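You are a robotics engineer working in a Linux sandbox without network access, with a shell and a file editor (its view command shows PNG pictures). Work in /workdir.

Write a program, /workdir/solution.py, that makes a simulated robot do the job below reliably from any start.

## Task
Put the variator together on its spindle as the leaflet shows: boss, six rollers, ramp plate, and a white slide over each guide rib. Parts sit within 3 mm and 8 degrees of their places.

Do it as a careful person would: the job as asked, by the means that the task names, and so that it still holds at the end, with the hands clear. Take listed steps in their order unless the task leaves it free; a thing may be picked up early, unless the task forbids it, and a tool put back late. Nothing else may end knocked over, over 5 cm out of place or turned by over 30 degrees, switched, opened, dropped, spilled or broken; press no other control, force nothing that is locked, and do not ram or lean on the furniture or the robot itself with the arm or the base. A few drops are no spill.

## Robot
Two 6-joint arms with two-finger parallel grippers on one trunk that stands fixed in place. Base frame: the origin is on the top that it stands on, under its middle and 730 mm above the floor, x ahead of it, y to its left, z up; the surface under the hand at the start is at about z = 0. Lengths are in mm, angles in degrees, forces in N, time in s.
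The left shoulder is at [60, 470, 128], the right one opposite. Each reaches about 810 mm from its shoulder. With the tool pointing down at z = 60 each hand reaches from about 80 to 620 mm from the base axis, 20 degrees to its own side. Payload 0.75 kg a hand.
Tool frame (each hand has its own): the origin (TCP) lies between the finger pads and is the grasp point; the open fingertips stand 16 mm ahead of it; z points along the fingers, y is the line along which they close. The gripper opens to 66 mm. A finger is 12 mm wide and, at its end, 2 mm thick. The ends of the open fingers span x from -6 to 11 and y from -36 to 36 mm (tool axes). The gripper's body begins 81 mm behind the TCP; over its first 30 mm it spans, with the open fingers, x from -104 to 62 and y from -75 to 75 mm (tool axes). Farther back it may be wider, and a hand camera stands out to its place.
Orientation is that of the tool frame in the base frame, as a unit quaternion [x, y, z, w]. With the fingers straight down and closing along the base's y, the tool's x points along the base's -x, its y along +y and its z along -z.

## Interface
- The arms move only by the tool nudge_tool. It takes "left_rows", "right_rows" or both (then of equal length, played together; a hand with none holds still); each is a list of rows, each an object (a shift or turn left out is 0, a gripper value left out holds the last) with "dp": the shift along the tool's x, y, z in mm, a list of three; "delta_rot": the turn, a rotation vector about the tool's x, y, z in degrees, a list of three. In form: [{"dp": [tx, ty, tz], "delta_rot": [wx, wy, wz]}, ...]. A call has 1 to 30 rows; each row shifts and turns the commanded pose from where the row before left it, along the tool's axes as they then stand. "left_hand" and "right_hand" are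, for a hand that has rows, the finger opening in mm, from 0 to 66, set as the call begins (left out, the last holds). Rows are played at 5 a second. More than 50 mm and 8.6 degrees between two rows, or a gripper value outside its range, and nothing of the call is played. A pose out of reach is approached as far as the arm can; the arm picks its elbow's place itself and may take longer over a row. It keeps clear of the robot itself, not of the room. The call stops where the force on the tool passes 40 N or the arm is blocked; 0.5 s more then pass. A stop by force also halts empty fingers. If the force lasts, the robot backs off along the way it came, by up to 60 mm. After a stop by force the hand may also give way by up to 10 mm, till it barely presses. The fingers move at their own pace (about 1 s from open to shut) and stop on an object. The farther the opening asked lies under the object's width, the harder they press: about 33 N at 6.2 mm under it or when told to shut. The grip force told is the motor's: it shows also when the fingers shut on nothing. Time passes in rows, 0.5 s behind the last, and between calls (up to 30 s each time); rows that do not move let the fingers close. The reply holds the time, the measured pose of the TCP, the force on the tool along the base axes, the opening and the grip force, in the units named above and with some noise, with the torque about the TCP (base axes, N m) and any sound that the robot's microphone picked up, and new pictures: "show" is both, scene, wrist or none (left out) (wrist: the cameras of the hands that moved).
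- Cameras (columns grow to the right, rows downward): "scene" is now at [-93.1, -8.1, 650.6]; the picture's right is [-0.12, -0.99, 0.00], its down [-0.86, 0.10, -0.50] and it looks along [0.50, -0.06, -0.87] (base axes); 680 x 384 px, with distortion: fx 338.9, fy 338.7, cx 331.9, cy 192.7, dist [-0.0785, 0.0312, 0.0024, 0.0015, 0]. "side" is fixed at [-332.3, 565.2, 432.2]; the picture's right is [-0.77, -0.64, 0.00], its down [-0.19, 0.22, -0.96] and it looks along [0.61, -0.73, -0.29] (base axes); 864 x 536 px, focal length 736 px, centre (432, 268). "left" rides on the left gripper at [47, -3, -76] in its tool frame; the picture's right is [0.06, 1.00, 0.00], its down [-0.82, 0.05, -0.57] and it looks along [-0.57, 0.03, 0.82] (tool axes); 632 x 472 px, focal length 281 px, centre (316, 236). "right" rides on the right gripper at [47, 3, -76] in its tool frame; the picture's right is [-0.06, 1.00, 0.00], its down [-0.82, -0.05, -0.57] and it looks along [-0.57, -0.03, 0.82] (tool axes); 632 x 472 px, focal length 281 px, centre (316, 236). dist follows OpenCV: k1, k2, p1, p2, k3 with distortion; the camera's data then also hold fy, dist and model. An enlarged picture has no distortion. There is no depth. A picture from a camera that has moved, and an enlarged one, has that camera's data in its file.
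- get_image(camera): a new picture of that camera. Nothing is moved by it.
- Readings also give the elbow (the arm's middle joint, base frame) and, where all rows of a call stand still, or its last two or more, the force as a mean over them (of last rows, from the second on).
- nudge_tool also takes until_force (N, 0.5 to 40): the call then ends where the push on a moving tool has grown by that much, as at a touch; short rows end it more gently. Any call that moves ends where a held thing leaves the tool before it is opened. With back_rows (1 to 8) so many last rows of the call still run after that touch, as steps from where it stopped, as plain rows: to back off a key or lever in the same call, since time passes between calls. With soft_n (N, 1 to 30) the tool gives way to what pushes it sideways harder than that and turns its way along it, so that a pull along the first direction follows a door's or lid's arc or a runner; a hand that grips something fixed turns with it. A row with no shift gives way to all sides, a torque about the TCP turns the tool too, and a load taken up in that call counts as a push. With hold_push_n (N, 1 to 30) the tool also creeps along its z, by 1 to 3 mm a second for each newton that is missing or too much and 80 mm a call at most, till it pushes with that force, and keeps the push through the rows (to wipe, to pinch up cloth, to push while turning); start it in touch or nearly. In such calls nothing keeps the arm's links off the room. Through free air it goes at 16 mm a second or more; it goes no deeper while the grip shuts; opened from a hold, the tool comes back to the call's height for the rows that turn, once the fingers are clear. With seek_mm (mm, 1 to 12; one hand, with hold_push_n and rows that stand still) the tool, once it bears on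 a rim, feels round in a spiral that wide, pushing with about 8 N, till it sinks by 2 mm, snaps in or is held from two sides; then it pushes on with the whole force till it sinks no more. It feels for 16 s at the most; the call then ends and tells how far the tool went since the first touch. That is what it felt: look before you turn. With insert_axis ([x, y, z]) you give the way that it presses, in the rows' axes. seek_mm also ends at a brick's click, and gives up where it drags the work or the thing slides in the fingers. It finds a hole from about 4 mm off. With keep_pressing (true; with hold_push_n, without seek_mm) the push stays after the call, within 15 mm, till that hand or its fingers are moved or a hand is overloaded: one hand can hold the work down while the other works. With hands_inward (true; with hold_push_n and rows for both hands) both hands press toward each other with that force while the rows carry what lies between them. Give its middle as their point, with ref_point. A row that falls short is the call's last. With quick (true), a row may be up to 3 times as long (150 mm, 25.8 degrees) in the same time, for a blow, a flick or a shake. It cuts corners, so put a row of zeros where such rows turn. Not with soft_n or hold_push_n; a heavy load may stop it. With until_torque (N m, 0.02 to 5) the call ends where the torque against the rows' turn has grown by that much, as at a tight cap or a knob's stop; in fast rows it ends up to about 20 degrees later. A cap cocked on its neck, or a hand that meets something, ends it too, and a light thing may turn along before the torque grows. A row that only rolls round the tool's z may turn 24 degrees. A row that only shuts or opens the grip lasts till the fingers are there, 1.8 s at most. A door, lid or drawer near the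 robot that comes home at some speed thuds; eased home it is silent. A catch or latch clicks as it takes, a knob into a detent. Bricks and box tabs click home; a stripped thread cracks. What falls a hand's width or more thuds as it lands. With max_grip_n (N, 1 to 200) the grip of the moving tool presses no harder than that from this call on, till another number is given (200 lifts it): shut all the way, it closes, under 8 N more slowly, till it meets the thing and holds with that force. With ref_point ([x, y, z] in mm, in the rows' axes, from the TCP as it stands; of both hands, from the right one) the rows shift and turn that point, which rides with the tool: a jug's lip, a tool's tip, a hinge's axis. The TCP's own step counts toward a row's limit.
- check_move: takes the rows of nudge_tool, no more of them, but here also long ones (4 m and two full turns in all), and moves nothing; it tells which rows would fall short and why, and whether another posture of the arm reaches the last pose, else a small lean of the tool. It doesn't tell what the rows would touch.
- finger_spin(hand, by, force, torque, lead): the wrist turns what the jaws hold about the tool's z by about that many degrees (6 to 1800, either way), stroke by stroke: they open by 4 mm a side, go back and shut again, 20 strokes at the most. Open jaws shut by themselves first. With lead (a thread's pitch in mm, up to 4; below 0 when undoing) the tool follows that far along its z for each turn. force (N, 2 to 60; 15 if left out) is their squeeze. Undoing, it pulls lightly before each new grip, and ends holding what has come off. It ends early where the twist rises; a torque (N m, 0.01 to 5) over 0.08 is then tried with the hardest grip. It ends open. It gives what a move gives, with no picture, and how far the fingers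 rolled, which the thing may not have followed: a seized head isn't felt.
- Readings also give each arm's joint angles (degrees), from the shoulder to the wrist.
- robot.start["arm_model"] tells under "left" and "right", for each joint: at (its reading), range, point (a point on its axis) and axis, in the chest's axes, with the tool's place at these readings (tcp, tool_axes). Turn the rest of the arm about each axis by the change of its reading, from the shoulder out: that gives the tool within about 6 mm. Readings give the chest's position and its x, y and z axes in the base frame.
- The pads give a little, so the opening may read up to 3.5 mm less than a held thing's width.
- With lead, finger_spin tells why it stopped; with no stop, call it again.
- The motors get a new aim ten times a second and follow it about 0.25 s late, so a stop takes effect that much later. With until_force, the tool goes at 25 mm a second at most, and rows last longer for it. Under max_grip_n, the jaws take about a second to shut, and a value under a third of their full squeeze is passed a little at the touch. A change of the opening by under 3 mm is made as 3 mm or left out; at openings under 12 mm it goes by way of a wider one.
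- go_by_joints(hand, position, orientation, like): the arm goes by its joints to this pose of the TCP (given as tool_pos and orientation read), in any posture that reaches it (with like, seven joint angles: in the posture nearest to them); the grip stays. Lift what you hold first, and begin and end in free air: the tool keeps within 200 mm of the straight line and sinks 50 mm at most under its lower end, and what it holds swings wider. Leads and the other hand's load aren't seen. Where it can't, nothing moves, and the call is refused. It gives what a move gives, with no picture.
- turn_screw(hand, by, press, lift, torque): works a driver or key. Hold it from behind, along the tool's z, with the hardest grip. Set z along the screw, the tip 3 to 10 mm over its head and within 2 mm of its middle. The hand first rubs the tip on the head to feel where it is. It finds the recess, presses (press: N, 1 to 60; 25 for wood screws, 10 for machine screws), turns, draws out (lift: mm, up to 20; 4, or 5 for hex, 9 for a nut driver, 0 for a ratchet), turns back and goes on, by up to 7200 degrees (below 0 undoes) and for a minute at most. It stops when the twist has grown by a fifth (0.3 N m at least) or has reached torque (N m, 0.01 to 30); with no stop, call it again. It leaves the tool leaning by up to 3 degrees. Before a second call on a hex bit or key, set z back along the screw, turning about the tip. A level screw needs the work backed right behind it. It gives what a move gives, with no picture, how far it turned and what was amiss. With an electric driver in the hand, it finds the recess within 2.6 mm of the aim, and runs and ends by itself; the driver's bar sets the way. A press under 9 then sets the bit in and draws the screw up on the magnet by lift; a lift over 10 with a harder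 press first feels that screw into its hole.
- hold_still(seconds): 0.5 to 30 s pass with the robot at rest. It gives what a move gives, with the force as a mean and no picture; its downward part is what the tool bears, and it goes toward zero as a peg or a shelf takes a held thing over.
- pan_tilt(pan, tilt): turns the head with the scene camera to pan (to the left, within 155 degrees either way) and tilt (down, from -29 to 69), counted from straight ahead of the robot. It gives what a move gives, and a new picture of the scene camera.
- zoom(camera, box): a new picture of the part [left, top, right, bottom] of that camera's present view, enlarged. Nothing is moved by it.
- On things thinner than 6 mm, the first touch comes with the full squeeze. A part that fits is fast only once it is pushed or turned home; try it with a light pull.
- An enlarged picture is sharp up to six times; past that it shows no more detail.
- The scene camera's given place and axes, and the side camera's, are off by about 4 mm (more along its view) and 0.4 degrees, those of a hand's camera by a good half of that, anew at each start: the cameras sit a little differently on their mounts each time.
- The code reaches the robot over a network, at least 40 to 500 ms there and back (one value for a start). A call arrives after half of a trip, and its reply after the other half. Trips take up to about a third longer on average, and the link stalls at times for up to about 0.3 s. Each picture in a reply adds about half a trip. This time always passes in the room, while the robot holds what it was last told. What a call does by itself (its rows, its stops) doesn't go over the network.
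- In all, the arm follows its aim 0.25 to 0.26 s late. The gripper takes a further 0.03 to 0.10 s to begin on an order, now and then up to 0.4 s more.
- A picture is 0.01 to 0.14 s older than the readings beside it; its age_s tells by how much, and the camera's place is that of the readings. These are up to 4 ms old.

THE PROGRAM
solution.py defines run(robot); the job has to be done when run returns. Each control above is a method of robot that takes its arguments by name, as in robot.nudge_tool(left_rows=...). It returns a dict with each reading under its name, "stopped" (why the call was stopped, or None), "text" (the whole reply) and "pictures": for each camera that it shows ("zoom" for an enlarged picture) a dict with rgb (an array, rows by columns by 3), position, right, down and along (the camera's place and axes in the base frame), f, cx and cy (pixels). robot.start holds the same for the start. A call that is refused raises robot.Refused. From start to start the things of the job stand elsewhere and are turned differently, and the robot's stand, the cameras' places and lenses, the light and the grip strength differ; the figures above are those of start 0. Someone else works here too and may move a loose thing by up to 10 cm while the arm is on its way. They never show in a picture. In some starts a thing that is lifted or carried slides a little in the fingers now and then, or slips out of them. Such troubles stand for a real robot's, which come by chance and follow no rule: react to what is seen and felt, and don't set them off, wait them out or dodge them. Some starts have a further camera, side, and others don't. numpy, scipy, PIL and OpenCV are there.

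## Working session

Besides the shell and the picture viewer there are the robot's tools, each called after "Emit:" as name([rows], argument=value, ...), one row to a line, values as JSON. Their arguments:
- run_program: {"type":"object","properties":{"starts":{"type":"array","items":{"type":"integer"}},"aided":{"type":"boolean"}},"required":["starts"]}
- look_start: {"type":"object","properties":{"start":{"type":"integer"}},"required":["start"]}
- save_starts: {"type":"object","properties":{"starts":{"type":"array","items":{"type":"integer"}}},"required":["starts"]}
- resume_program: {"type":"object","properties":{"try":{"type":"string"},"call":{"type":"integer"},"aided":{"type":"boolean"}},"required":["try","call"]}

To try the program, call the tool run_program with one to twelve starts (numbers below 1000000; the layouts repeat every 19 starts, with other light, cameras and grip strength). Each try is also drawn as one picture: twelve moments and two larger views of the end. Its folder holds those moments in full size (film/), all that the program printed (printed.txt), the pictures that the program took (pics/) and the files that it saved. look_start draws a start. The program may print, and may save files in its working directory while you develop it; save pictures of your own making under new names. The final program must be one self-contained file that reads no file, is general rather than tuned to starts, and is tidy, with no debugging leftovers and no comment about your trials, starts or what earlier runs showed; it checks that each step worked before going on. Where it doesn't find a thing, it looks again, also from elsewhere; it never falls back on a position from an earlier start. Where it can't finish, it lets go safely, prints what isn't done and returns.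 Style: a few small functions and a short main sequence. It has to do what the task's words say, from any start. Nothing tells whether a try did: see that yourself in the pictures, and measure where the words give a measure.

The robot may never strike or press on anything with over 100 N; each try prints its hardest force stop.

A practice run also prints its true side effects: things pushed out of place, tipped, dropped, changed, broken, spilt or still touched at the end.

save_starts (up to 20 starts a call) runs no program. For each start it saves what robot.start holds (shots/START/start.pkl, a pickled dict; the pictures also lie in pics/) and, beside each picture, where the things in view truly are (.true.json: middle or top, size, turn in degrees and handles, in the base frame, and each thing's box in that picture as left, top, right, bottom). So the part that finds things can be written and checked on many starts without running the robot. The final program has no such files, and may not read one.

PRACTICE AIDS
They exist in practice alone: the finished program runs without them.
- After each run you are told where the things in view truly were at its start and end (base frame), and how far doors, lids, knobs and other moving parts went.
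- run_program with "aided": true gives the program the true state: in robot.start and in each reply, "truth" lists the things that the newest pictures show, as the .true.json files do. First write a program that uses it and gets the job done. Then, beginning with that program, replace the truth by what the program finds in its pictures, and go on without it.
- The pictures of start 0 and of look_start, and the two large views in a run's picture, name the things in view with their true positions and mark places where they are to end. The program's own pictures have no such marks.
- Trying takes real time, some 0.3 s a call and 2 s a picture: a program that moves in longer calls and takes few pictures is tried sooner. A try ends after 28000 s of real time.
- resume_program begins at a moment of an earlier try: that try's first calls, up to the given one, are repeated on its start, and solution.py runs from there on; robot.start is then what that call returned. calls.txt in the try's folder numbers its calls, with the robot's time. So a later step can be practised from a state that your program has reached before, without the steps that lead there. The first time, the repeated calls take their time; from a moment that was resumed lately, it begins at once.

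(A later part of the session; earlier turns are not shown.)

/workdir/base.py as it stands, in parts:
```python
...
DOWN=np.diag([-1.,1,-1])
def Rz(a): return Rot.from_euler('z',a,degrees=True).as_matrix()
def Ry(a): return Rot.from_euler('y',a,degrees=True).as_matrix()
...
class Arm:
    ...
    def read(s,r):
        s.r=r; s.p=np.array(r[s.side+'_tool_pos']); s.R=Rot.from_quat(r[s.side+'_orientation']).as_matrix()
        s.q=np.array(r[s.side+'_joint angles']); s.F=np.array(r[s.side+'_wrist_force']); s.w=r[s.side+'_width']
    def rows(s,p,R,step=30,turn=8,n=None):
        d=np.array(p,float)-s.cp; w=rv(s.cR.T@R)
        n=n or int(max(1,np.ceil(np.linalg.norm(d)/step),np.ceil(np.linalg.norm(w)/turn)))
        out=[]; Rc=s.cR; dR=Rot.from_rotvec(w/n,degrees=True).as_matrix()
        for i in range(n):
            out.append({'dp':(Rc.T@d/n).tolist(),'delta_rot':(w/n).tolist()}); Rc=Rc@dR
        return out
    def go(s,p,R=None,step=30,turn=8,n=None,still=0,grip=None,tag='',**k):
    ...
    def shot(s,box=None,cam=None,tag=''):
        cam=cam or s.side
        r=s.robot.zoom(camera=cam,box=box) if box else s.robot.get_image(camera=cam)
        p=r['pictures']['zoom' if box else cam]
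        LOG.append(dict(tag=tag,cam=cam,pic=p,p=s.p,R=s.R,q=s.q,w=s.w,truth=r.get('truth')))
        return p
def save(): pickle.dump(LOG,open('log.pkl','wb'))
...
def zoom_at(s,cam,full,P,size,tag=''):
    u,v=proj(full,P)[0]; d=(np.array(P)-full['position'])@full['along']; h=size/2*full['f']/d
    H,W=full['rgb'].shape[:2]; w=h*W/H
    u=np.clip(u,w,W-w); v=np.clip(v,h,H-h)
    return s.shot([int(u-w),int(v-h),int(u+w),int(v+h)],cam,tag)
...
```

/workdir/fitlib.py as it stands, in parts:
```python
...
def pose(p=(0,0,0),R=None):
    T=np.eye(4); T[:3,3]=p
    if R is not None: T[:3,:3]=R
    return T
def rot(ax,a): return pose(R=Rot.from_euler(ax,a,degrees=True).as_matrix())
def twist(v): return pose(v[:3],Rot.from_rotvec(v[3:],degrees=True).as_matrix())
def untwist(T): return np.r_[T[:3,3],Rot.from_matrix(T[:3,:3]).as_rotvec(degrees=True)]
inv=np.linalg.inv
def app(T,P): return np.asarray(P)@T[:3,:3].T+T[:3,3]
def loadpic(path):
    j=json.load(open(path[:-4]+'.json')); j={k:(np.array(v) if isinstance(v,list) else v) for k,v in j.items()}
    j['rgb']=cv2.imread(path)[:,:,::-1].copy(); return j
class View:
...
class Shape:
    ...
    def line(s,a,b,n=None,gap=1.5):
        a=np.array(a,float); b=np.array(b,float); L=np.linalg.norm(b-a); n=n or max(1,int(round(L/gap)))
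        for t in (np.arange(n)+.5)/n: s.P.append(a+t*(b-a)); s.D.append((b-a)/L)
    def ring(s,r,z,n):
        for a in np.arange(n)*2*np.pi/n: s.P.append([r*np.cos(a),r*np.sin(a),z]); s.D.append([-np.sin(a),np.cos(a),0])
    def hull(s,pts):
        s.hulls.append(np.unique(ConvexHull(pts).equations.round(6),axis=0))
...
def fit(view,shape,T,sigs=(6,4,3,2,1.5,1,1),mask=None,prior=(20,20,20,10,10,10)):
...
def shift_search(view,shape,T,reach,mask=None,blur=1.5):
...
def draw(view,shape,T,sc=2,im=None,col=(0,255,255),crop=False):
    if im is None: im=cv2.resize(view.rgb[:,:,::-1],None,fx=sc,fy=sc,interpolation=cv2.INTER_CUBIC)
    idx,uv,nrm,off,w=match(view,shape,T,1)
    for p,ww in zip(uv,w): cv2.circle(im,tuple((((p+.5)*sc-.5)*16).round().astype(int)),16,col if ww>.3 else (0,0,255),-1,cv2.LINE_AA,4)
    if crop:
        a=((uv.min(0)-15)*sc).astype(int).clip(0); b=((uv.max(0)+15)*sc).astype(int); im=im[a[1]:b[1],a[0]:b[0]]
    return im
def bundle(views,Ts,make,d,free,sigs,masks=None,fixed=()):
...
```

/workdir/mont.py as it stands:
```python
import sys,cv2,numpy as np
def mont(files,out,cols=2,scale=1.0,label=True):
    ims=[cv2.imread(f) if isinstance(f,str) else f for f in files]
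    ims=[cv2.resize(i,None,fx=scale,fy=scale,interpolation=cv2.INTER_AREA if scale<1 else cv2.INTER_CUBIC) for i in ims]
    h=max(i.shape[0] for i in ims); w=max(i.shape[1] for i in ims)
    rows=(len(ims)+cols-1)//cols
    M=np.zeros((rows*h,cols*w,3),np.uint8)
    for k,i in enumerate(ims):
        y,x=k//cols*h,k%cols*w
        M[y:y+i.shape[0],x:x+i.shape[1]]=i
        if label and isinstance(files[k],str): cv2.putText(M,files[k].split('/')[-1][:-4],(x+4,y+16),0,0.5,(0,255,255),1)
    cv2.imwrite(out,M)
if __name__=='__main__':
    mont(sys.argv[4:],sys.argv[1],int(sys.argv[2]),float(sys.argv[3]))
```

```bash
cd /workdir; d=$(ls -d runs/*|tail -1); grep -v -E '^(left_|chest|head|right_(mom|gripper|width|elbow))' $d/printed.txt | head -64 | cut -c1-420; python3 mont.py v/a.png 3 0.85 $d/pics/*zoom.png
```

```text
 right t 2.4 cmd [ 276. -196.  150.] err [ 1.7 -3.3  3. ] rot [-0.17  0.06 -0.51] F [-0.2 -0.7  2. ] w 66.0 
[ 52.6 -24.    0.  142.8 -12.   11.8  13.6]
CHECK [ 276 -196   95] right hand would fall short: row 1 (row 1: the arm can't take that pose from this posture; short by 15.0 mm and 0.0 degrees; another posture of the arm reaches the last pose) ['stopped', 'text', 'right hand would fall short', 'pictures']
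 right t 4.0 cmd [ 276. -196.   95.] err [ 2.9 -2.5 20.2] rot [-0.25 -0.07  0.43] F [-1.9  2.3  1.3] w 66.0 
time: 4.0
right_tool_pos: [278.9, -198.5, 115.2]
right_orientation: [-0.387, 0.82, 0.178, 0.382]
right_wrist_force: [-1.9, 2.3, 1.3]
right_joint angles: [51.8, -18.4, 0.0, 147.1, -38.9, 1.9, 39.5]
right hand out of reach, approached as far as the arm can: row 2 (row 2: the arm can't take that pose from this posture; short by 16.0 mm and 0.0 degrees)
right joints allow a turn about the tool's z of: [110.0, -280.0]
 right t 4.8 cmd [ 276. -196.   95.] err [ 2.5 -2.4 19.7] rot [-0.02  0.04  0.42] F [-1.1  1.5  2.1] w 66.0 
 right t 5.6 cmd [ 276. -196.  105.] err [ 0.7 -5.1  9.9] rot [-1.76  0.02  0.59] F [ 0.4 -0.2 -2.6] w 66.0 
 right t 6.4 cmd [ 276. -196.  135.] err [ 1.2 -4.1  9.6] rot [-1.56  0.46  0.92] F [ 0.6  0.4 -3. ] w 66.0 
J 8.4 [ 300. -200.  160.] err [-2.6 -1.7 -5. ] [-0.69  0.57  0.46] [ 48.5   2.    0.  101.7   0.   77.3  48. ] None
 right t 9.2 cmd [ 300. -200.  160.] err [-2.5 -1.5 -4.9] rot [-0.69  0.57  0.34] F [-2.7 -3.7 -1.5] w 66.0 
CHECK [ 130 -310    9] right hand would fall short: row 1 (row 1: the arm would meet the robot's body; short by 8.0 mm and 0.0 degrees; no clear posture reaches the last pose from here; it does with the tool turned by [-15.0, 0.0, 0.0] degrees about the base axes) ['stopped', 'text', 'right hand would fall short', 'pictures']
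CHECK [  30 -230    9] every row is in reach ['stopped', 'text', 'every row is in reach', 'pictures']
CHECK [ 117 -327    9] right hand would fall short: row 1 (row 1: the arm would meet the robot's body; short by 32.0 mm and 0.0 degrees; no clear posture reaches the last pose from here; it does with the tool turned by [-30.0, 0.0, 0.0] degrees about the base axes) ['stopped', 'text', 'right hand would fall short', 'pictures']
CHECK [ 160 -370    9] right hand would fall short: row 1 (row 1: the arm would meet the robot's body; short by 46.0 mm and 0.0 degrees; no clear posture reaches the last pose from here) ['stopped', 'text', 'right hand would fall short', 'pictures']
CHECK [  99 -218    9] every row is in reach ['stopped', 'text', 'every row is in reach', 'pictures']
CHECK [  83 -174    9] every row is in reach ['stopped', 'text', 'every row is in reach', 'pictures']
CHECK [113  25   9] every row is in reach ['stopped', 'text', 'every row is in reach', 'pictures']
CHECK [ 503 -300    9] every row is in reach ['stopped', 'text', 'every row is in reach', 'pictures']
CHECK [494 -38   9] right hand would fall short: row 1 (row 1: joint 2 at its end (1 is at the shoulder); short by 13.0 mm and 0.0 degrees; no clear posture reaches the last pose from here; it does with the tool turned by [30.0, 0.0, 0.0] degrees about the base axes) ['stopped', 'text', 'right hand would fall short', 'pictures']
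 right t 12.3 cmd [200. -20. 100.] err [-1.  -3.4 -7.9] rot [-0.84  0.39 -0.2 ] F [-1.5 -6.  -0.7] w 66.0 
 right t 13.6 cmd [200. -20.  40.] err [-0.9 -1.7 -3.7] rot [-0.52  0.34 -0.11] F [0.9 0.  1.3] w 66.0 
 right t 15.3 cmd [200. -20.   0.] err [-0.7 -0.5 23.1] rot [-0.36  0.31  0.37] F [0.3 1.1 1.9] w 66.0 stopped in row 5 (right hand): the force on the tool changed by as much as was asked; the commanded pose now lies on the row's line, as far along as the tool got
time: 15.3
right_tool_pos: [199.3, -20.5, 23.1]
right_orientation: [-0.576, 0.817, -0.001, -0.004]
right_wrist_force: [0.3, 1.1, 1.9]
right_joint angles: [72.7, 30.5, 0.0, 86.0, 0.2, 63.9, 2.2]
right joints allow a turn about the tool's z of: [170.0, -170.0]
stopped in row 5 (right hand): the force on the tool changed by as much as was asked; the commanded pose now lies on the row's line, as far along as the tool got
 right t 16.1 cmd [200. -20.   0.] err [-1.2 -2.4 23. ] rot [-0.77  0.3  -0.36] F [ 0.1 -1.5  0. ] w 66.0 
 right t 16.9 cmd [200. -20.   0.] err [-1.7 -3.3 23.1] rot [-1.15  0.45  0.05] F [-0.6 -2.2 -0.9] w 66.0 
 right t 17.7 cmd [200. -20.   3.] err [-2.1 -4.2 20.9] rot [-1.47  0.51  0.05] F [-1.  -3.2 -0.1] w 66.0 
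 right t 18.5 cmd [200. -20.   6.] err [-2.2 -4.7 18.3] rot [-1.7   0.63 -0.04] F [-1.5 -1.7 -1.6] w 66.0 
 right t 19.2 cmd [200. -20.   9.] err [-2.2 -5.3 15.9] rot [-1.86  0.66 -0.04] F [-0.5  0.9 -2.2] w 66.0 
 right t 20.0 cmd [200. -20.  12.] err [-2.5 -5.9 14. ] rot [-2.18  0.71  0.05] F [-0.3 -0.1 -2.6] w 66.0 
 right t 20.8 cmd [200. -20.  15.] err [-2.6 -6.  11.9] rot [-2.4   0.84 -0.04] F [ 0.7  1.4 -3.3] w 66.0 
 right t 21.6 cmd [200. -20.  18.] err [-2.6 -6.5 11. ] rot [-2.47  0.93 -0.04] F [ 0.1  2.2 -3.2] w 66.0 
J 22.5 [200. -20. 100.] err [ -1.4  -3.9 -19.9] [-2.31  0.9  -0.04] [72.7 27.1  0.  80.1  0.1 75.4  2.7] None
J 23.6 [185.42 -67.26  89.46] err [ -0.82  -2.34 -13.06] [-2.13  0.93  0.32] [72.6 18.5  0.  94.6  0.2 69.2  5.2] None
 right t 24.8 cmd [185.42 -67.26  49.46] err [-0.72 -0.34 -1.26] rot [-0.67  0.38  0.32] F [-0.1  0.7  2.2] w 66.0 
 right t 26.0 cmd [185.42 -67.26  89.46] err [ -1.12  -5.14 -17.46] rot [-2.38  0.9   0.16] F [ 0.8  0.8 -2.9] w 66.0 
J 27.8 [178.82 -65.28  89.46] err [ -1.12  -4.22 -14.36] [-2.07  0.67 -0.38] [ 73.6  18.1   0.   95.4   0.   68.6 -76. ] None
 right t 29.0 cmd [178.82 -65.28  49.46] err [-1.12 -1.92 -1.26] rot [-0.55  0.15 -0.27] F [-0.5  0.   2.4] w 66.0 
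 right t 30.2 cmd [178.82 -65.28  89.46] err [ -1.72  -5.62 -16.66] rot [-2.33  0.62 -0.16] F [ 0.   1.6 -3.2] w 66.0 
J 32.2 [ 167.83 -108.71   98.74] err [ 0.47 -1.99 -8.94] [-1.74  0.24  0.04] [ 76.   -6.7   0.  132.7 -14.4  21.7  20.6] None
 right t 33.4 cmd [ 167.83 -108.71   58.74] err [ 0.27 -1.39 -1.54] rot [-0.6  -0.05  0.19] F [-0.2  1.   2.5] w 66.0 
 right t 34.6 cmd [ 167.83 -108.71   98.74] err [ -0.43  -4.19 -13.04] rot [-1.89  0.4   0.16] F [ 0.2  0.7 -3.2] w 66.0 
J 36.6 [ 191.04 -109.64   98.74] err [-2.84 -3.86 -5.54] [-0.99 -0.   -0.02] [ 59.   -3.4   0.  128.4  40.2  34.9 -70.5] None
 right t 37.8 cmd [ 191.04 -109.64   58.74] err [-1.54 -1.16 -1.24] rot [-0.15  0.15  0.26] F [-0.6  0.1  2.1] w 66.0 
 right t 39.0 cmd [ 191.04 -109.64   98.74] err [ -2.64  -4.86 -12.04] rot [-1.32  0.9   0.02] F [ 0.4  0.6 -3.4] w 66.0 
J 41.5 [443.18 -59.47  89.46] err [-2.48 -0.83 -8.96] [-0.38  0.97  0.27] [47.  48.   0.  42.9  0.4 90.2 16.6] None
 right t 42.6 cmd [443.18 -59.47  49.46] err [-1.98 -0.23 -5.26] rot [-0.21  0.78  0.27] F [1.2 0.6 2. ] w 66.0 
 right t 43.9 cmd [443.18 -59.47  89.46] err [ -1.88  -0.63 -13.76] rot [-0.8   1.21  0.27] F [-4.4 -5.  -1.4] w 66.0 
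J 45.7 [394.88 -87.36 114.96] err [ -0.48  -2.04 -16.76] [-1.75  1.52 -0.47] [ 53.1  17.4   0.   96.6 -17.1  41.9  33.6] None
 right t 46.9 cmd [394.88 -87.36  74.96] err [-0.88 -2.04 -2.26] rot [-0.53  0.49 -0.35] F [0.3 0.4 2.5] w 66.0 
 right t 48.1 cmd [394.88 -87.36 114.96] err [ -2.58  -4.04 -20.06] rot [-1.97  1.57 -0.17] F [ 0.7 -0.1 -3.9] w 66.0 
J 49.8 [ 428.12 -416.    102.56] err [ -0.62  -0.1  -10.46] [-0.34  1.26  0.11] [  8.4   8.5   0.  105.9  -0.2  67.    8.4] None
 right t 50.9 cmd [ 428.12 -416.     62.56] err [-1.92  0.2  -0.96] rot [-0.11  0.69  0.11] F [1.  0.5 2.2] w 66.0 
```

View /workdir/v/a.png

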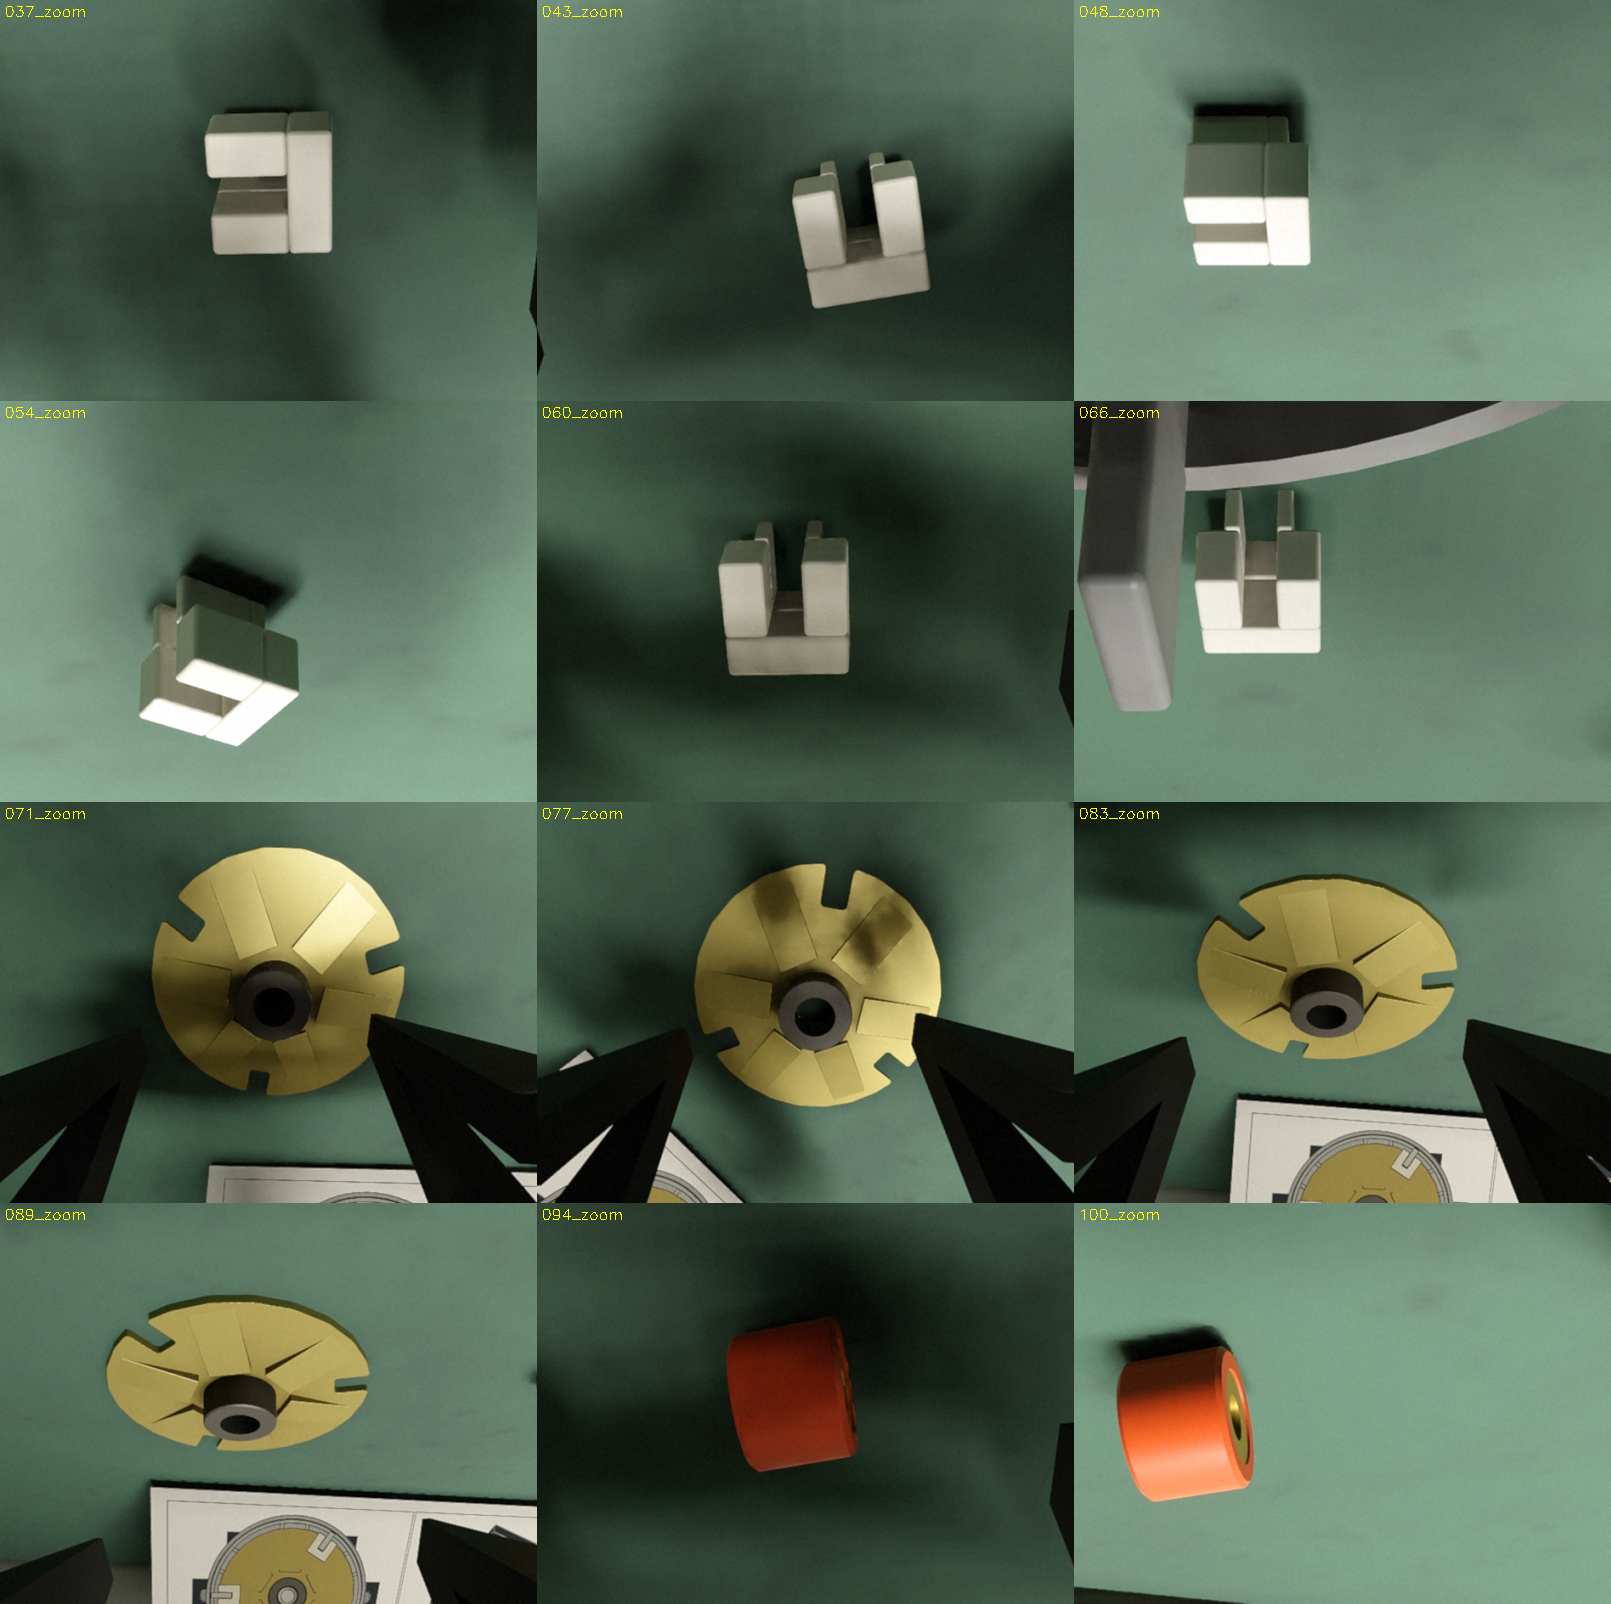

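```bash
cd /workdir
cat > prt.py <<'E'
from fitlib import *
def boxpts(x0,x1,y0,y1,z0,z1): return [[x,y,z] for x in (x0,x1) for y in (y0,y1) for z in (z0,z1)]
def prism(s,poly,z0,z1,n=5):
    for j in range(len(poly)):
        for z in (z0,z1): s.line([*poly[j],z],[*poly[j-1],z],n=n)
        s.line([*poly[j],z0],[*poly[j],z1],n=n)
def U(x0,x1,x2,s,w): return [(x0,-w),(x2,-w),(x2,-s),(x1,-s),(x1,s),(x2,s),(x2,w),(x0,w)]
S0=dict(x0=-7.5,x1=-2.4,x2=7.5,s=2.6,w=8,zh=7,zt=15,f0=-5.4,f2=7.0,fw=4.7,fs=2.6,f1=-2.4)
def slide(d):
    g=type('o',(),d); s=Shape()
    for x0,x1,x2,sl,w,z0,z1 in ((g.x0,g.x1,g.x2,g.s,g.w,g.zh,g.zt),(g.f0,g.f1,g.f2,g.fs,g.fw,0,g.zh)):
        prism(s,U(x0,x1,x2,sl,w),z0,z1)
        for b in ((x0,x1,-w,w),(x0,x2,sl,w),(x0,x2,-w,-sl)): s.hull(boxpts(*b,z0,z1))
    return s
P0=dict(R=49,z0=1,z1=3.5,nw=5.5,nr=36,ho=13,hi=7.5,zh=14.5,zb=4)
def plate(d):
    g=type('o',(),d); s=Shape()
    s.ring(g.ho,g.zh,40); s.ring(g.hi,g.zh,30); s.ring(g.ho,g.zb,40); s.sides.append((g.ho,g.zb,g.zh,5)); s.tubes.append((g.hi,g.ho,0,g.zh))
    e=np.sqrt(g.R**2-g.nw**2)
    for k in range(3):
        T=rot('z',120*k); a=np.radians(np.linspace(8,112,31)); arc=np.c_[g.R*np.cos(a),g.R*np.sin(a)]
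        for z in (g.z0,g.z1):
            for j in range(30): s.line(app(T,[*arc[j],z]),app(T,[*arc[j+1],z]),n=1)
            c=[(e,-g.nw),(g.nr,-g.nw),(g.nr,g.nw),(e,g.nw)]
            for j in range(3): s.line(app(T,[*c[j],z]),app(T,[*c[j+1],z]),n=7)
        c=[(e,g.nw),(0,g.nw),*arc,app(rot('z',120),[e,-g.nw,0])[:2],app(rot('z',120),[8,-g.nw,0])[:2]]
        s.hull(app(T,[[*p,z] for p in c for z in (g.z0,g.z1)]))
    s.tubes.append((0,g.nr,g.z0,g.z1))
    return s
if __name__=='__main__':
    from mont import mont
    L=lambda n:View(loadpic(f'runs/005_start1/pics/{n:03d}_zoom.png'))
    def init(v,sh,p,yaw,reach,sg):
        best=None
        for dz in (-6,-3,0,3,6):
          for a in (-3,3):
            T,s=shift_search(v,sh,inv(v.T)@pose([p[0],p[1],dz])@rot('z',yaw+a)@twist([0,0,0,0,0,0]),reach,blur=3)
            T,q=fit(v,sh,T,sigs=sg,prior=(5,5,5,3,3,3))
            if best is None or q>best[1]: best=T,q
        print(untwist(v.T@best[0]),best[1]); return best[0]
    V=[L(n) for n in (37,43,48,54,60,66)]; d=dict(S0); sh=slide(d)
    Ts=[init(v,sh,p,a,170,(8,6,4,3,2)) for v,(p,a) in zip(V,[((181,-70),-23)]*4+[((438,-59),-151)]*2)]
    bundle(V,Ts,slide,d,[k for k in d if k not in('w','x0')],[5,4,4,3,3,2,2,2,1.5,1.5])
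    ims=[draw(v,slide(d),T,2,crop=True) for v,T in zip(V,Ts)]
    V=[L(n) for n in (71,77,83,89)]+[View(loadpic('runs/004_start1/pics/007_zoom.png')),View(loadpic('runs/002_start1/pics/007_zoom.png'))]; d=dict(P0); sh=plate(d)
    Ts=[init(v,sh,(429,-413),-131,90,(6,4,3,2)) for v in V]
    bundle(V,Ts,plate,d,[k for k in d if k not in('R','zh')],[5,4,4,3,3,2,2,2,1.5,1.5,1,1])
    for v,T in zip(V,Ts): print(untwist(v.T@T))
    ims+=[draw(v,plate(d),T,s,crop=True) for v,T,s in list(zip(V,Ts,(1.5,1.5,1.5,1.5,1.1,1.5)))[1:6:2]]
    mont(ims,'v/a.png',3)
E
python3 prt.py
```

```text
[180.19 -71.78  -4.34  -0.1    1.31 -24.02] 0.7312668986364346
[172.84 -72.9   -3.46   1.52   2.88 -23.7 ] 0.7492679123869487
[191.3  -76.79  -1.92  -1.14   0.93 -25.4 ] 0.6745262281029143
[187.72 -63.84   4.9    2.14   1.34 -24.89] 0.5484199049860526
[ 439.5   -61.81   -2.6    -1.56   -2.69 -151.98] 0.5580715489347693
[ 445.45  -66.79   -8.09   -1.83    2.75 -151.64] 0.6948536255653196
[0.8  0.78 0.75 0.65 0.54 0.76]
{'x0': -7.5, 'x1': -1.89, 'x2': 7.96, 's': 2.43, 'w': 8.0, 'zh': 6.84, 'zt': 14.92, 'f0': -4.66, 'f2': 7.91, 'fw': 4.51, 'fs': 2.59, 'f1': -1.89}
[ 429.62 -410.36   -6.14   -0.11    5.29 -132.7 ] 0.7140075732868675
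[ 428.55 -406.04   -6.17    0.34    4.85 -132.95] 0.7506152056858969
[ 433.04 -418.07   -5.18   -0.27    3.2  -132.58] 0.7118146574053297
[ 435.83 -422.92   -2.54    0.25    2.39 -133.85] 0.7117072644714062
[ 436.29 -418.93   -4.04    0.04    0.09 -130.67] 0.656764293084037
[ 428.13 -411.28    4.75    0.08    0.09 -131.42] 0.731087158277479
[0.81 0.84 0.82 0.84 0.78 0.85]
{'R': 49.0, 'z0': 0.41, 'z1': 2.69, 'nw': 4.68, 'nr': 36.3, 'ho': 13.94, 'hi': 7.59, 'zh': 14.5, 'zb': 3.2}
[ 429.71 -410.38   -5.77    0.35    5.22 -132.34]
[ 428.61 -406.03   -5.66    0.24    4.85 -132.4 ]
[ 433.66 -417.97   -5.08    0.08    3.01 -133.28]
[ 436.26 -422.96   -2.05    0.34    2.25 -133.75]
[ 437.1  -420.15   -3.89   -0.01   -0.04 -131.44]
[ 429.   -411.93    4.42    0.19   -0.01 -131.24]
```

View /workdir/v/a.png

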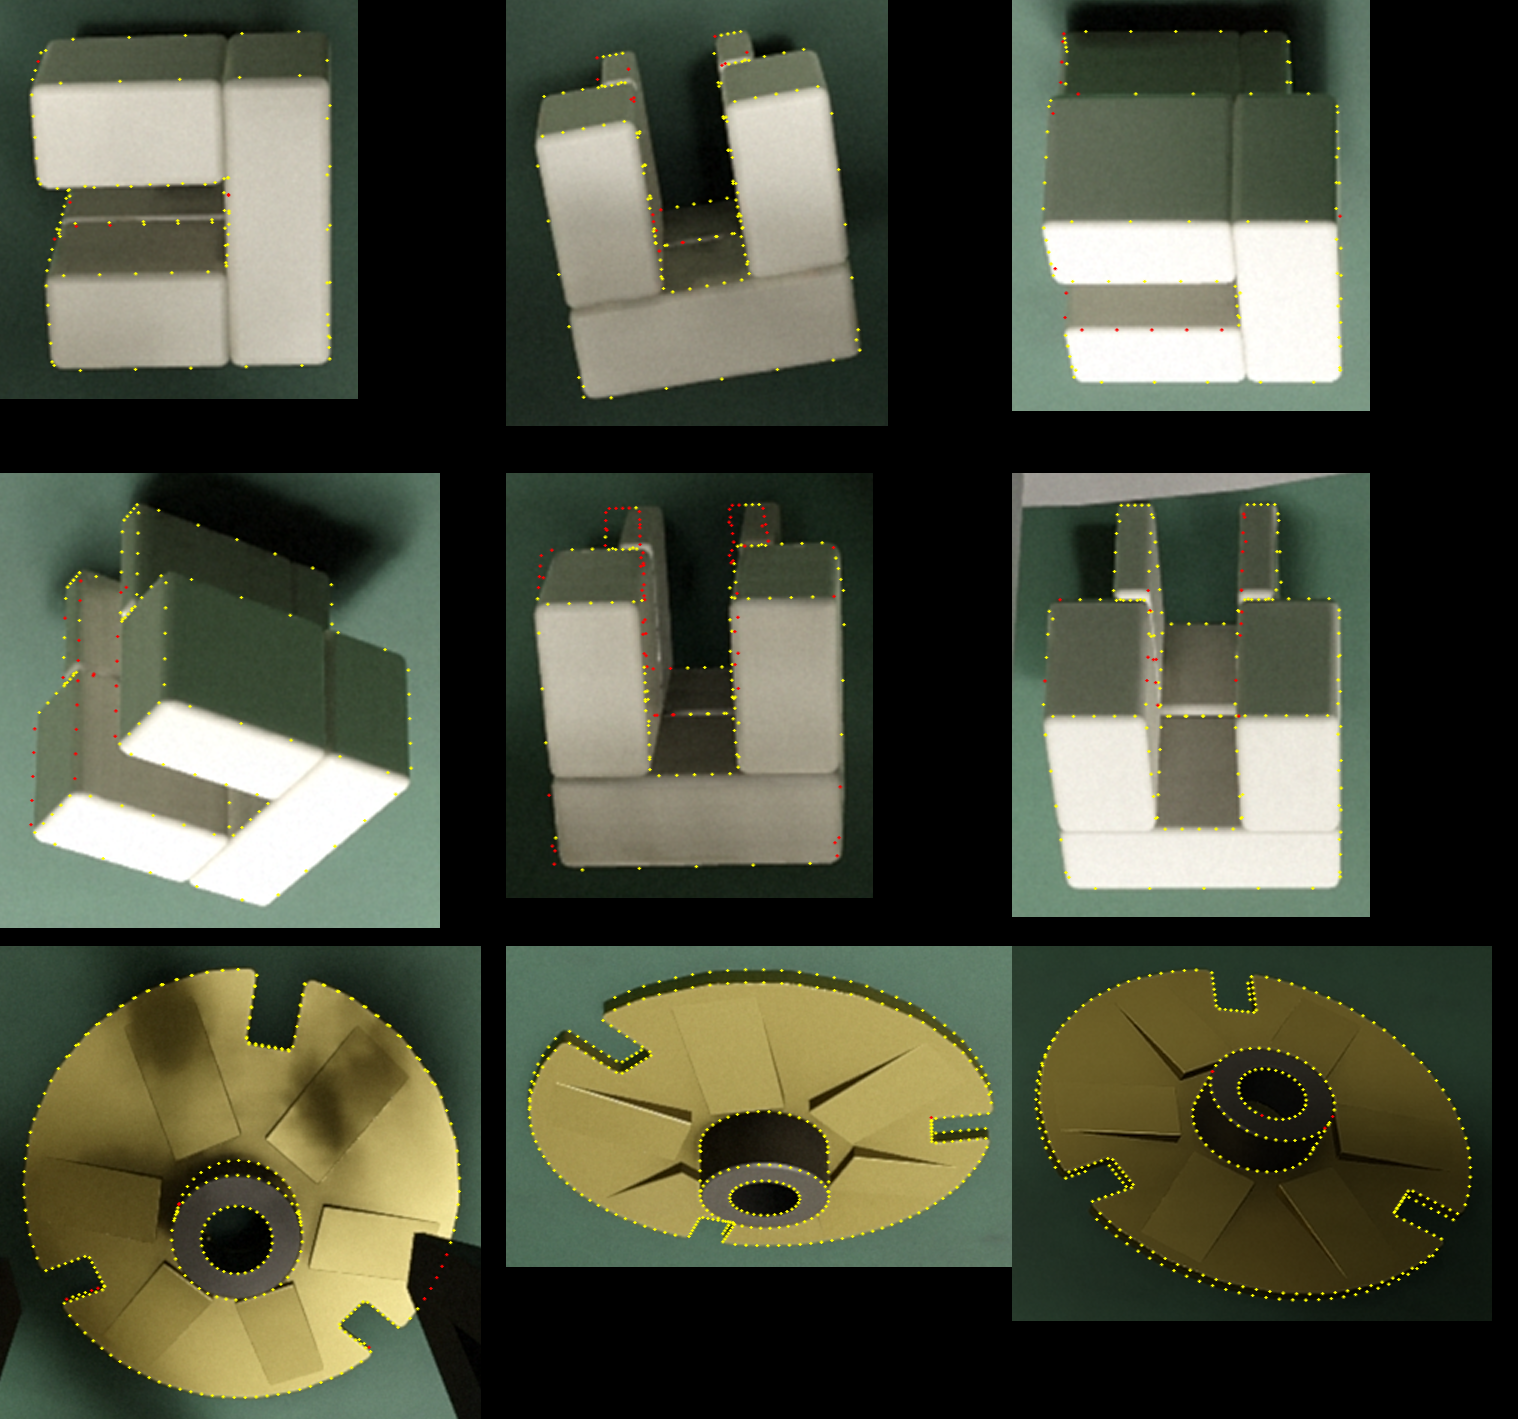

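```bash
cd /workdir
cat > kin.py <<'E'
LINK=199.7
def fk(side,q):
    s=1 if side=='right' else -1
    return pose([60,-470*s,128])@rot('z',s*q[0])@rot('y',q[1])@pose([60,0,300])@rot('y',q[2]-90)@pose([300,0,0])@rot('x',s*q[3])@rot('y',q[4])@rot('x',s*q[5])@pose([LINK,0,0])@rot('y',90)
def jac(side,q):
    Ti=inv(fk(side,q)); return np.stack([untwist(Ti@fk(side,q+e*.01))/.01 for e in np.eye(6)],1)
def ikn(side,T,q):
    q=np.array(q,float)
    for i in range(20):
        e=untwist(inv(fk(side,q))@T)
        if np.abs(e).max()<1e-4: break
        d=np.linalg.solve(jac(side,q),e); q+=d*min(1,20/np.abs(d).max())
    return q
E
cat > exp.py <<'E'
def run(robot):
    A=Arm(robot,'right'); S=robot.start['pictures']
    def J(p,R,**k):
        r=robot.go_by_joints(hand='right',position=list(map(float,p)),orientation=Rot.from_matrix(R).as_quat().tolist(),**k)
        A.cp=np.array(p,float); A.cR=R; A.read(r)
    def Q(): return ikn('right',pose(A.p,A.R),np.delete(A.q,2))
    print(untwist(inv(fk('right',np.delete(A.q,2)))@pose(A.p,A.R)))
    J([340,-100,170],Rz(20)@DOWN); A.go([340,-100,120])
    qc=ikn('right',pose(A.cp,A.cR),Q()); rec=[]
    def setq(q,**k):
        T=fk('right',q); r=robot.nudge_tool(right_rows=A.rows(T[:3,3],T[:3,:3]),**k); A.cp=T[:3,3]; A.cR=T[:3,:3]; A.read(r)
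        rec.append((q.copy(),Q(),A.q,A.p,A.F,r['right_elbow']))
    for j,st in enumerate([.1,.25,.2,.2,.2,.2]):
        for s in [1]*14+[-1]*22+[1]*8:
            qc[j]+=s*st; setq(qc)
    pickle.dump(rec,open('rec.pkl','wb'))
    C=S['side']['position']; P=np.array([300,-150,170.]); d=(P-C)/np.linalg.norm(P-C); az=np.degrees(np.arctan2(d[1],d[0])); el=np.degrees(np.arcsin(-d[2]))
    for yaw,w in ((0,66),(0,14),(90,14),(180,14)):
        R=Rz(az)@Ry(el)@Rz(yaw)@DOWN; J(P,R); A.go(P,R,still=6,grip=w); zoom_at(A,'side',S['side'],P-R[:,2]*35,150,'finger'); A.shot(tag='finger')
    save()
E
(cat base.py fitlib.py kin.py exp.py) > solution.py
```

```text
(no output)
```

Emit:
run_program(starts=[1])

```text
start 1: the program ran to its end; ended at 226 s after 282 calls; force stops 0; side effects: none; picture: runs/006_start1/film.png
truly, at the start (base frame, mm): variator boss middle [444.0, 33.0, 19.0], turned 123.0 degrees; ramp plate middle [429.0, -413.0, 7.0], turned -131.0 degrees; roller weight middle [321.0, -430.0, 9.0], turned 3.0 degrees; roller weight middle [205.0, -337.0, 17.0], turned 92.0 degrees; roller weight middle [259.0, -221.0, 17.0], turned 106.0 degrees; roller weight middle [398.0, -297.0, 7.0], turned -143.0 degrees; roller weight middle [437.0, -181.0, 9.0], turned -141.0 degrees; roller weight middle [272.0, -59.0, 9.0], turned -64.0 degrees; plate slide middle [181.0, -70.0, 8.0], turned -23.0 degrees; plate slide middle [231.0, -150.0, 8.0], turned 34.0 degrees; plate slide middle [438.0, -59.0, 8.0], turned -151.0 degrees; rocker carrier middle [395.0, 482.0, 21.0], turned -90.0 degrees; float bowl middle [282.0, 380.0, 22.0], turned -90.0 degrees; scrap tray middle [412.0, 320.0, 12.0], turned -90.0 degrees; lapped cylinder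 head middle [340.0, 666.0, 76.0], turned -90.0 degrees; roller holder middle [245.0, -285.0, 5.0], turned -91.0 degrees
truly, at the end (base frame, mm): variator boss middle [444.0, 33.0, 19.0], turned 123.0 degrees; ramp plate middle [429.0, -413.0, 7.0], turned -131.0 degrees; roller weight middle [321.0, -430.0, 9.0], turned 3.0 degrees; roller weight middle [205.0, -337.0, 17.0], turned 92.0 degrees; roller weight middle [259.0, -221.0, 17.0], turned 106.0 degrees; roller weight middle [398.0, -297.0, 7.0], turned -143.0 degrees; roller weight middle [272.0, -59.0, 9.0], turned -64.0 degrees; plate slide middle [181.0, -70.0, 8.0], turned -23.0 degrees; plate slide middle [231.0, -150.0, 8.0], turned 34.0 degrees; plate slide middle [438.0, -59.0, 8.0], turned -151.0 degrees; roller holder middle [245.0, -285.0, 5.0], turned -91.0 degrees; rocker carrier middle [395.0, 482.0, 21.0], turned -90.0 degrees; new float middle [272.0, 85.0, 11.0], turned -90.0 degrees; float bowl middle [282.0, 380.0, 22.0], turned -90.0 degrees; scrap tray middle [412.0, 320.0, 12.0], turned -90.0 degrees; lapped cylinder head middle [340.0, 666.0, 76.0], turned -90.0 degrees
[ 0.23 -0.15 -0.   -0.01 -0.04  0.01]
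 right t 2.5 cmd [ 340. -100.  120.] err [-1.5 -0.5 -3.4] rot [-0.42  0.39 -0.08] F [-0.8  1.6  1.6] w 66.0 
 right t 213.4 cmd [ 300. -150.  170.] err [ -0.5  -0.2 -10.7] rot [-1.44  1.07  0.55] F [3.  3.7 0.8] w 66.0 
 right t 217.0 cmd [ 300. -150.  170.] err [ -0.7   0.  -10.4] rot [-1.36  1.03  0.43] F [ 2.6  4.6 -0.7] w 13.8 
 right t 221.1 cmd [ 300. -150.  170.] err [  0.1  -0.6 -10.4] rot [-1.15  1.21 -0.01] F [ 2.3  2.  -0.1] w 13.8 
 right t 225.3 cmd [ 300. -150.  170.] err [ -0.3  -1.  -10.4] rot [-1.2   1.27 -0.12] F [ 2.7  2.8 -1.2] w 13.8
```

```bash
cd /workdir; d=$(ls -d runs/*|tail -1); head -1 $d/printed.txt; python3 - <<E
import pickle,numpy as np
np.set_printoptions(precision=2,suppress=True,linewidth=250)
rec=pickle.load(open('$d/rec.pkl','rb'))
for j in range(6):
    r=rec[44*j:44*j+44]; print('joint',j+1,'lag',' '.join(f'{x[0][j]-x[1][j]:.2f}' for x in r)); print('    q',' '.join(f'{x[1][j]-r[0][1][j]:.2f}' for x in r))
E
python3 mont.py v/a.png 2 0.9 $d/pics/*zoom.png
```

```text
[ 0.23 -0.15 -0.   -0.01 -0.04  0.01]
joint 1 lag -0.00 0.10 0.17 0.13 0.18 0.06 0.15 0.06 0.02 0.10 0.05 0.13 0.09 0.11 0.01 -0.06 -0.16 -0.26 -0.27 -0.23 -0.20 -0.18 -0.10 0.01 -0.06 -0.00 -0.09 -0.08 -0.05 0.07 -0.02 0.03 0.00 -0.12 -0.15 -0.17 -0.07 0.03 0.07 0.15 0.27 0.22 0.32 0.39
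    q 0.00 0.00 0.03 0.17 0.21 0.44 0.45 0.63 0.78 0.80 0.95 0.97 1.11 1.19 1.19 1.16 1.15 1.15 1.07 0.93 0.80 0.68 0.49 0.29 0.26 0.10 0.09 -0.02 -0.15 -0.37 -0.38 -0.53 -0.61 -0.58 -0.65 -0.73 -0.74 -0.74 -0.67 -0.65 -0.67 -0.52 -0.52 -0.49
joint 2 lag -0.46 -0.28 -0.20 -0.22 -0.24 -0.31 -0.25 -0.23 -0.14 -0.14 -0.34 -0.30 -0.25 -0.47 -0.74 -1.00 -1.22 -1.47 -1.75 -1.90 -2.16 -2.04 -2.28 -2.15 -2.25 -2.14 -2.12 -2.06 -2.14 -2.20 -1.98 -1.98 -1.86 -1.97 -2.02 -2.00 -1.69 -1.44 -1.22 -0.94 -0.61 -0.46 -0.35 -0.27
    q 0.00 0.07 0.24 0.51 0.78 1.10 1.29 1.53 1.68 1.94 2.38 2.60 2.79 3.27 3.28 3.29 3.26 3.26 3.29 3.19 3.20 2.83 2.82 2.44 2.29 1.93 1.66 1.35 1.18 0.99 0.52 0.27 -0.10 -0.24 -0.44 -0.71 -0.77 -0.77 -0.74 -0.77 -0.85 -0.75 -0.61 -0.44
joint 3 lag -0.37 -0.23 -0.21 -0.56 -0.30 -0.30 -0.43 -0.42 -0.68 -0.40 -0.06 -0.08 -0.07 -0.38 -0.49 -0.57 -0.47 -0.53 -0.46 -0.51 -0.95 -0.66 -0.54 -0.33 -0.58 -0.65 -0.49 -0.42 -0.55 -0.78 -0.69 -0.88 -0.59 -0.78 -0.81 -0.68 -0.51 -0.29 -0.12 -0.23 -0.17 -0.02 -0.12 -0.18
    q 0.00 0.05 0.24 0.79 0.73 0.92 1.25 1.44 1.91 1.82 1.69 1.91 2.09 2.60 2.52 2.40 2.10 1.96 1.69 1.54 1.77 1.29 0.97 0.56 0.61 0.47 0.12 -0.15 -0.23 -0.19 -0.48 -0.49 -0.98 -1.00 -1.16 -1.49 -1.46 -1.49 -1.46 -1.14 -1.00 -0.95 -0.66 -0.39
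joint 4 lag 0.23 -0.23 -0.03 0.17 -0.04 0.16 0.02 0.06 0.26 -0.04 0.16 0.03 0.15 0.35 0.15 -0.05 -0.33 -0.03 -0.23 -0.10 -0.29 -0.49 -0.12 -0.15 -0.02 -0.22 -0.34 -0.28 -0.32 -0.52 -0.22 -0.34 -0.37 -0.24 -0.35 -0.55 -0.27 -0.07 0.05 0.25 0.11 0.31 0.10 0.30
    q 0.00 0.66 0.66 0.66 1.07 1.07 1.41 1.57 1.57 2.07 2.07 2.40 2.48 2.48 2.48 2.48 2.56 2.06 2.06 1.73 1.72 1.73 1.15 0.98 0.65 0.65 0.57 0.31 0.15 0.15 -0.35 -0.43 -0.59 -0.93 -1.02 -1.02 -1.10 -1.10 -1.02 -1.02 -0.68 -0.68 -0.27 -0.27
joint 5 lag 0.24 0.45 -0.19 0.01 0.39 -0.01 0.17 0.38 0.03 0.22 0.04 0.16 0.37 0.23 -0.16 -0.05 -0.22 -0.42 -0.54 -0.39 -0.16 -0.37 -0.56 -0.32 -0.52 -0.07 -0.27 -0.24 -0.26 -0.14 -0.12 0.12 -0.01 -0.21 -0.20 -0.45 -0.25 0.03 0.19 0.12 0.30 -0.01 0.20 0.04
    q 0.00 -0.02 0.82 0.83 0.64 1.25 1.26 1.25 1.81 1.81 2.20 2.28 2.27 2.60 2.80 2.48 2.46 2.46 2.38 2.03 1.60 1.61 1.60 1.15 1.15 0.51 0.51 0.28 0.10 -0.23 -0.44 -0.88 -0.96 -0.96 -1.17 -1.12 -1.12 -1.20 -1.16 -0.89 -0.86 -0.36 -0.37 -0.00
joint 6 lag 0.32 -0.10 0.10 0.31 0.44 0.64 0.20 0.29 0.49 0.42 0.32 0.41 0.61 0.35 0.15 -0.05 0.16 -0.03 -0.23 -0.31 -0.51 -0.19 0.05 -0.14 -0.17 -0.31 -0.15 -0.35 -0.35 -0.27 -0.14 -0.34 -0.35 -0.29 -0.27 -0.47 -0.26 -0.07 0.15 -0.08 0.13 0.33 0.38 0.14
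    q 0.00 0.62 0.62 0.61 0.68 0.68 1.33 1.43 1.43 1.70 2.00 2.12 2.12 2.57 2.57 2.57 2.16 2.15 2.15 2.03 2.03 1.51 1.07 1.06 0.90 0.84 0.47 0.47 0.28 -0.01 -0.34 -0.34 -0.53 -0.79 -1.00 -1.00 -1.01 -1.00 -1.02 -0.60 -0.61 -0.61 -0.45 -0.02
```

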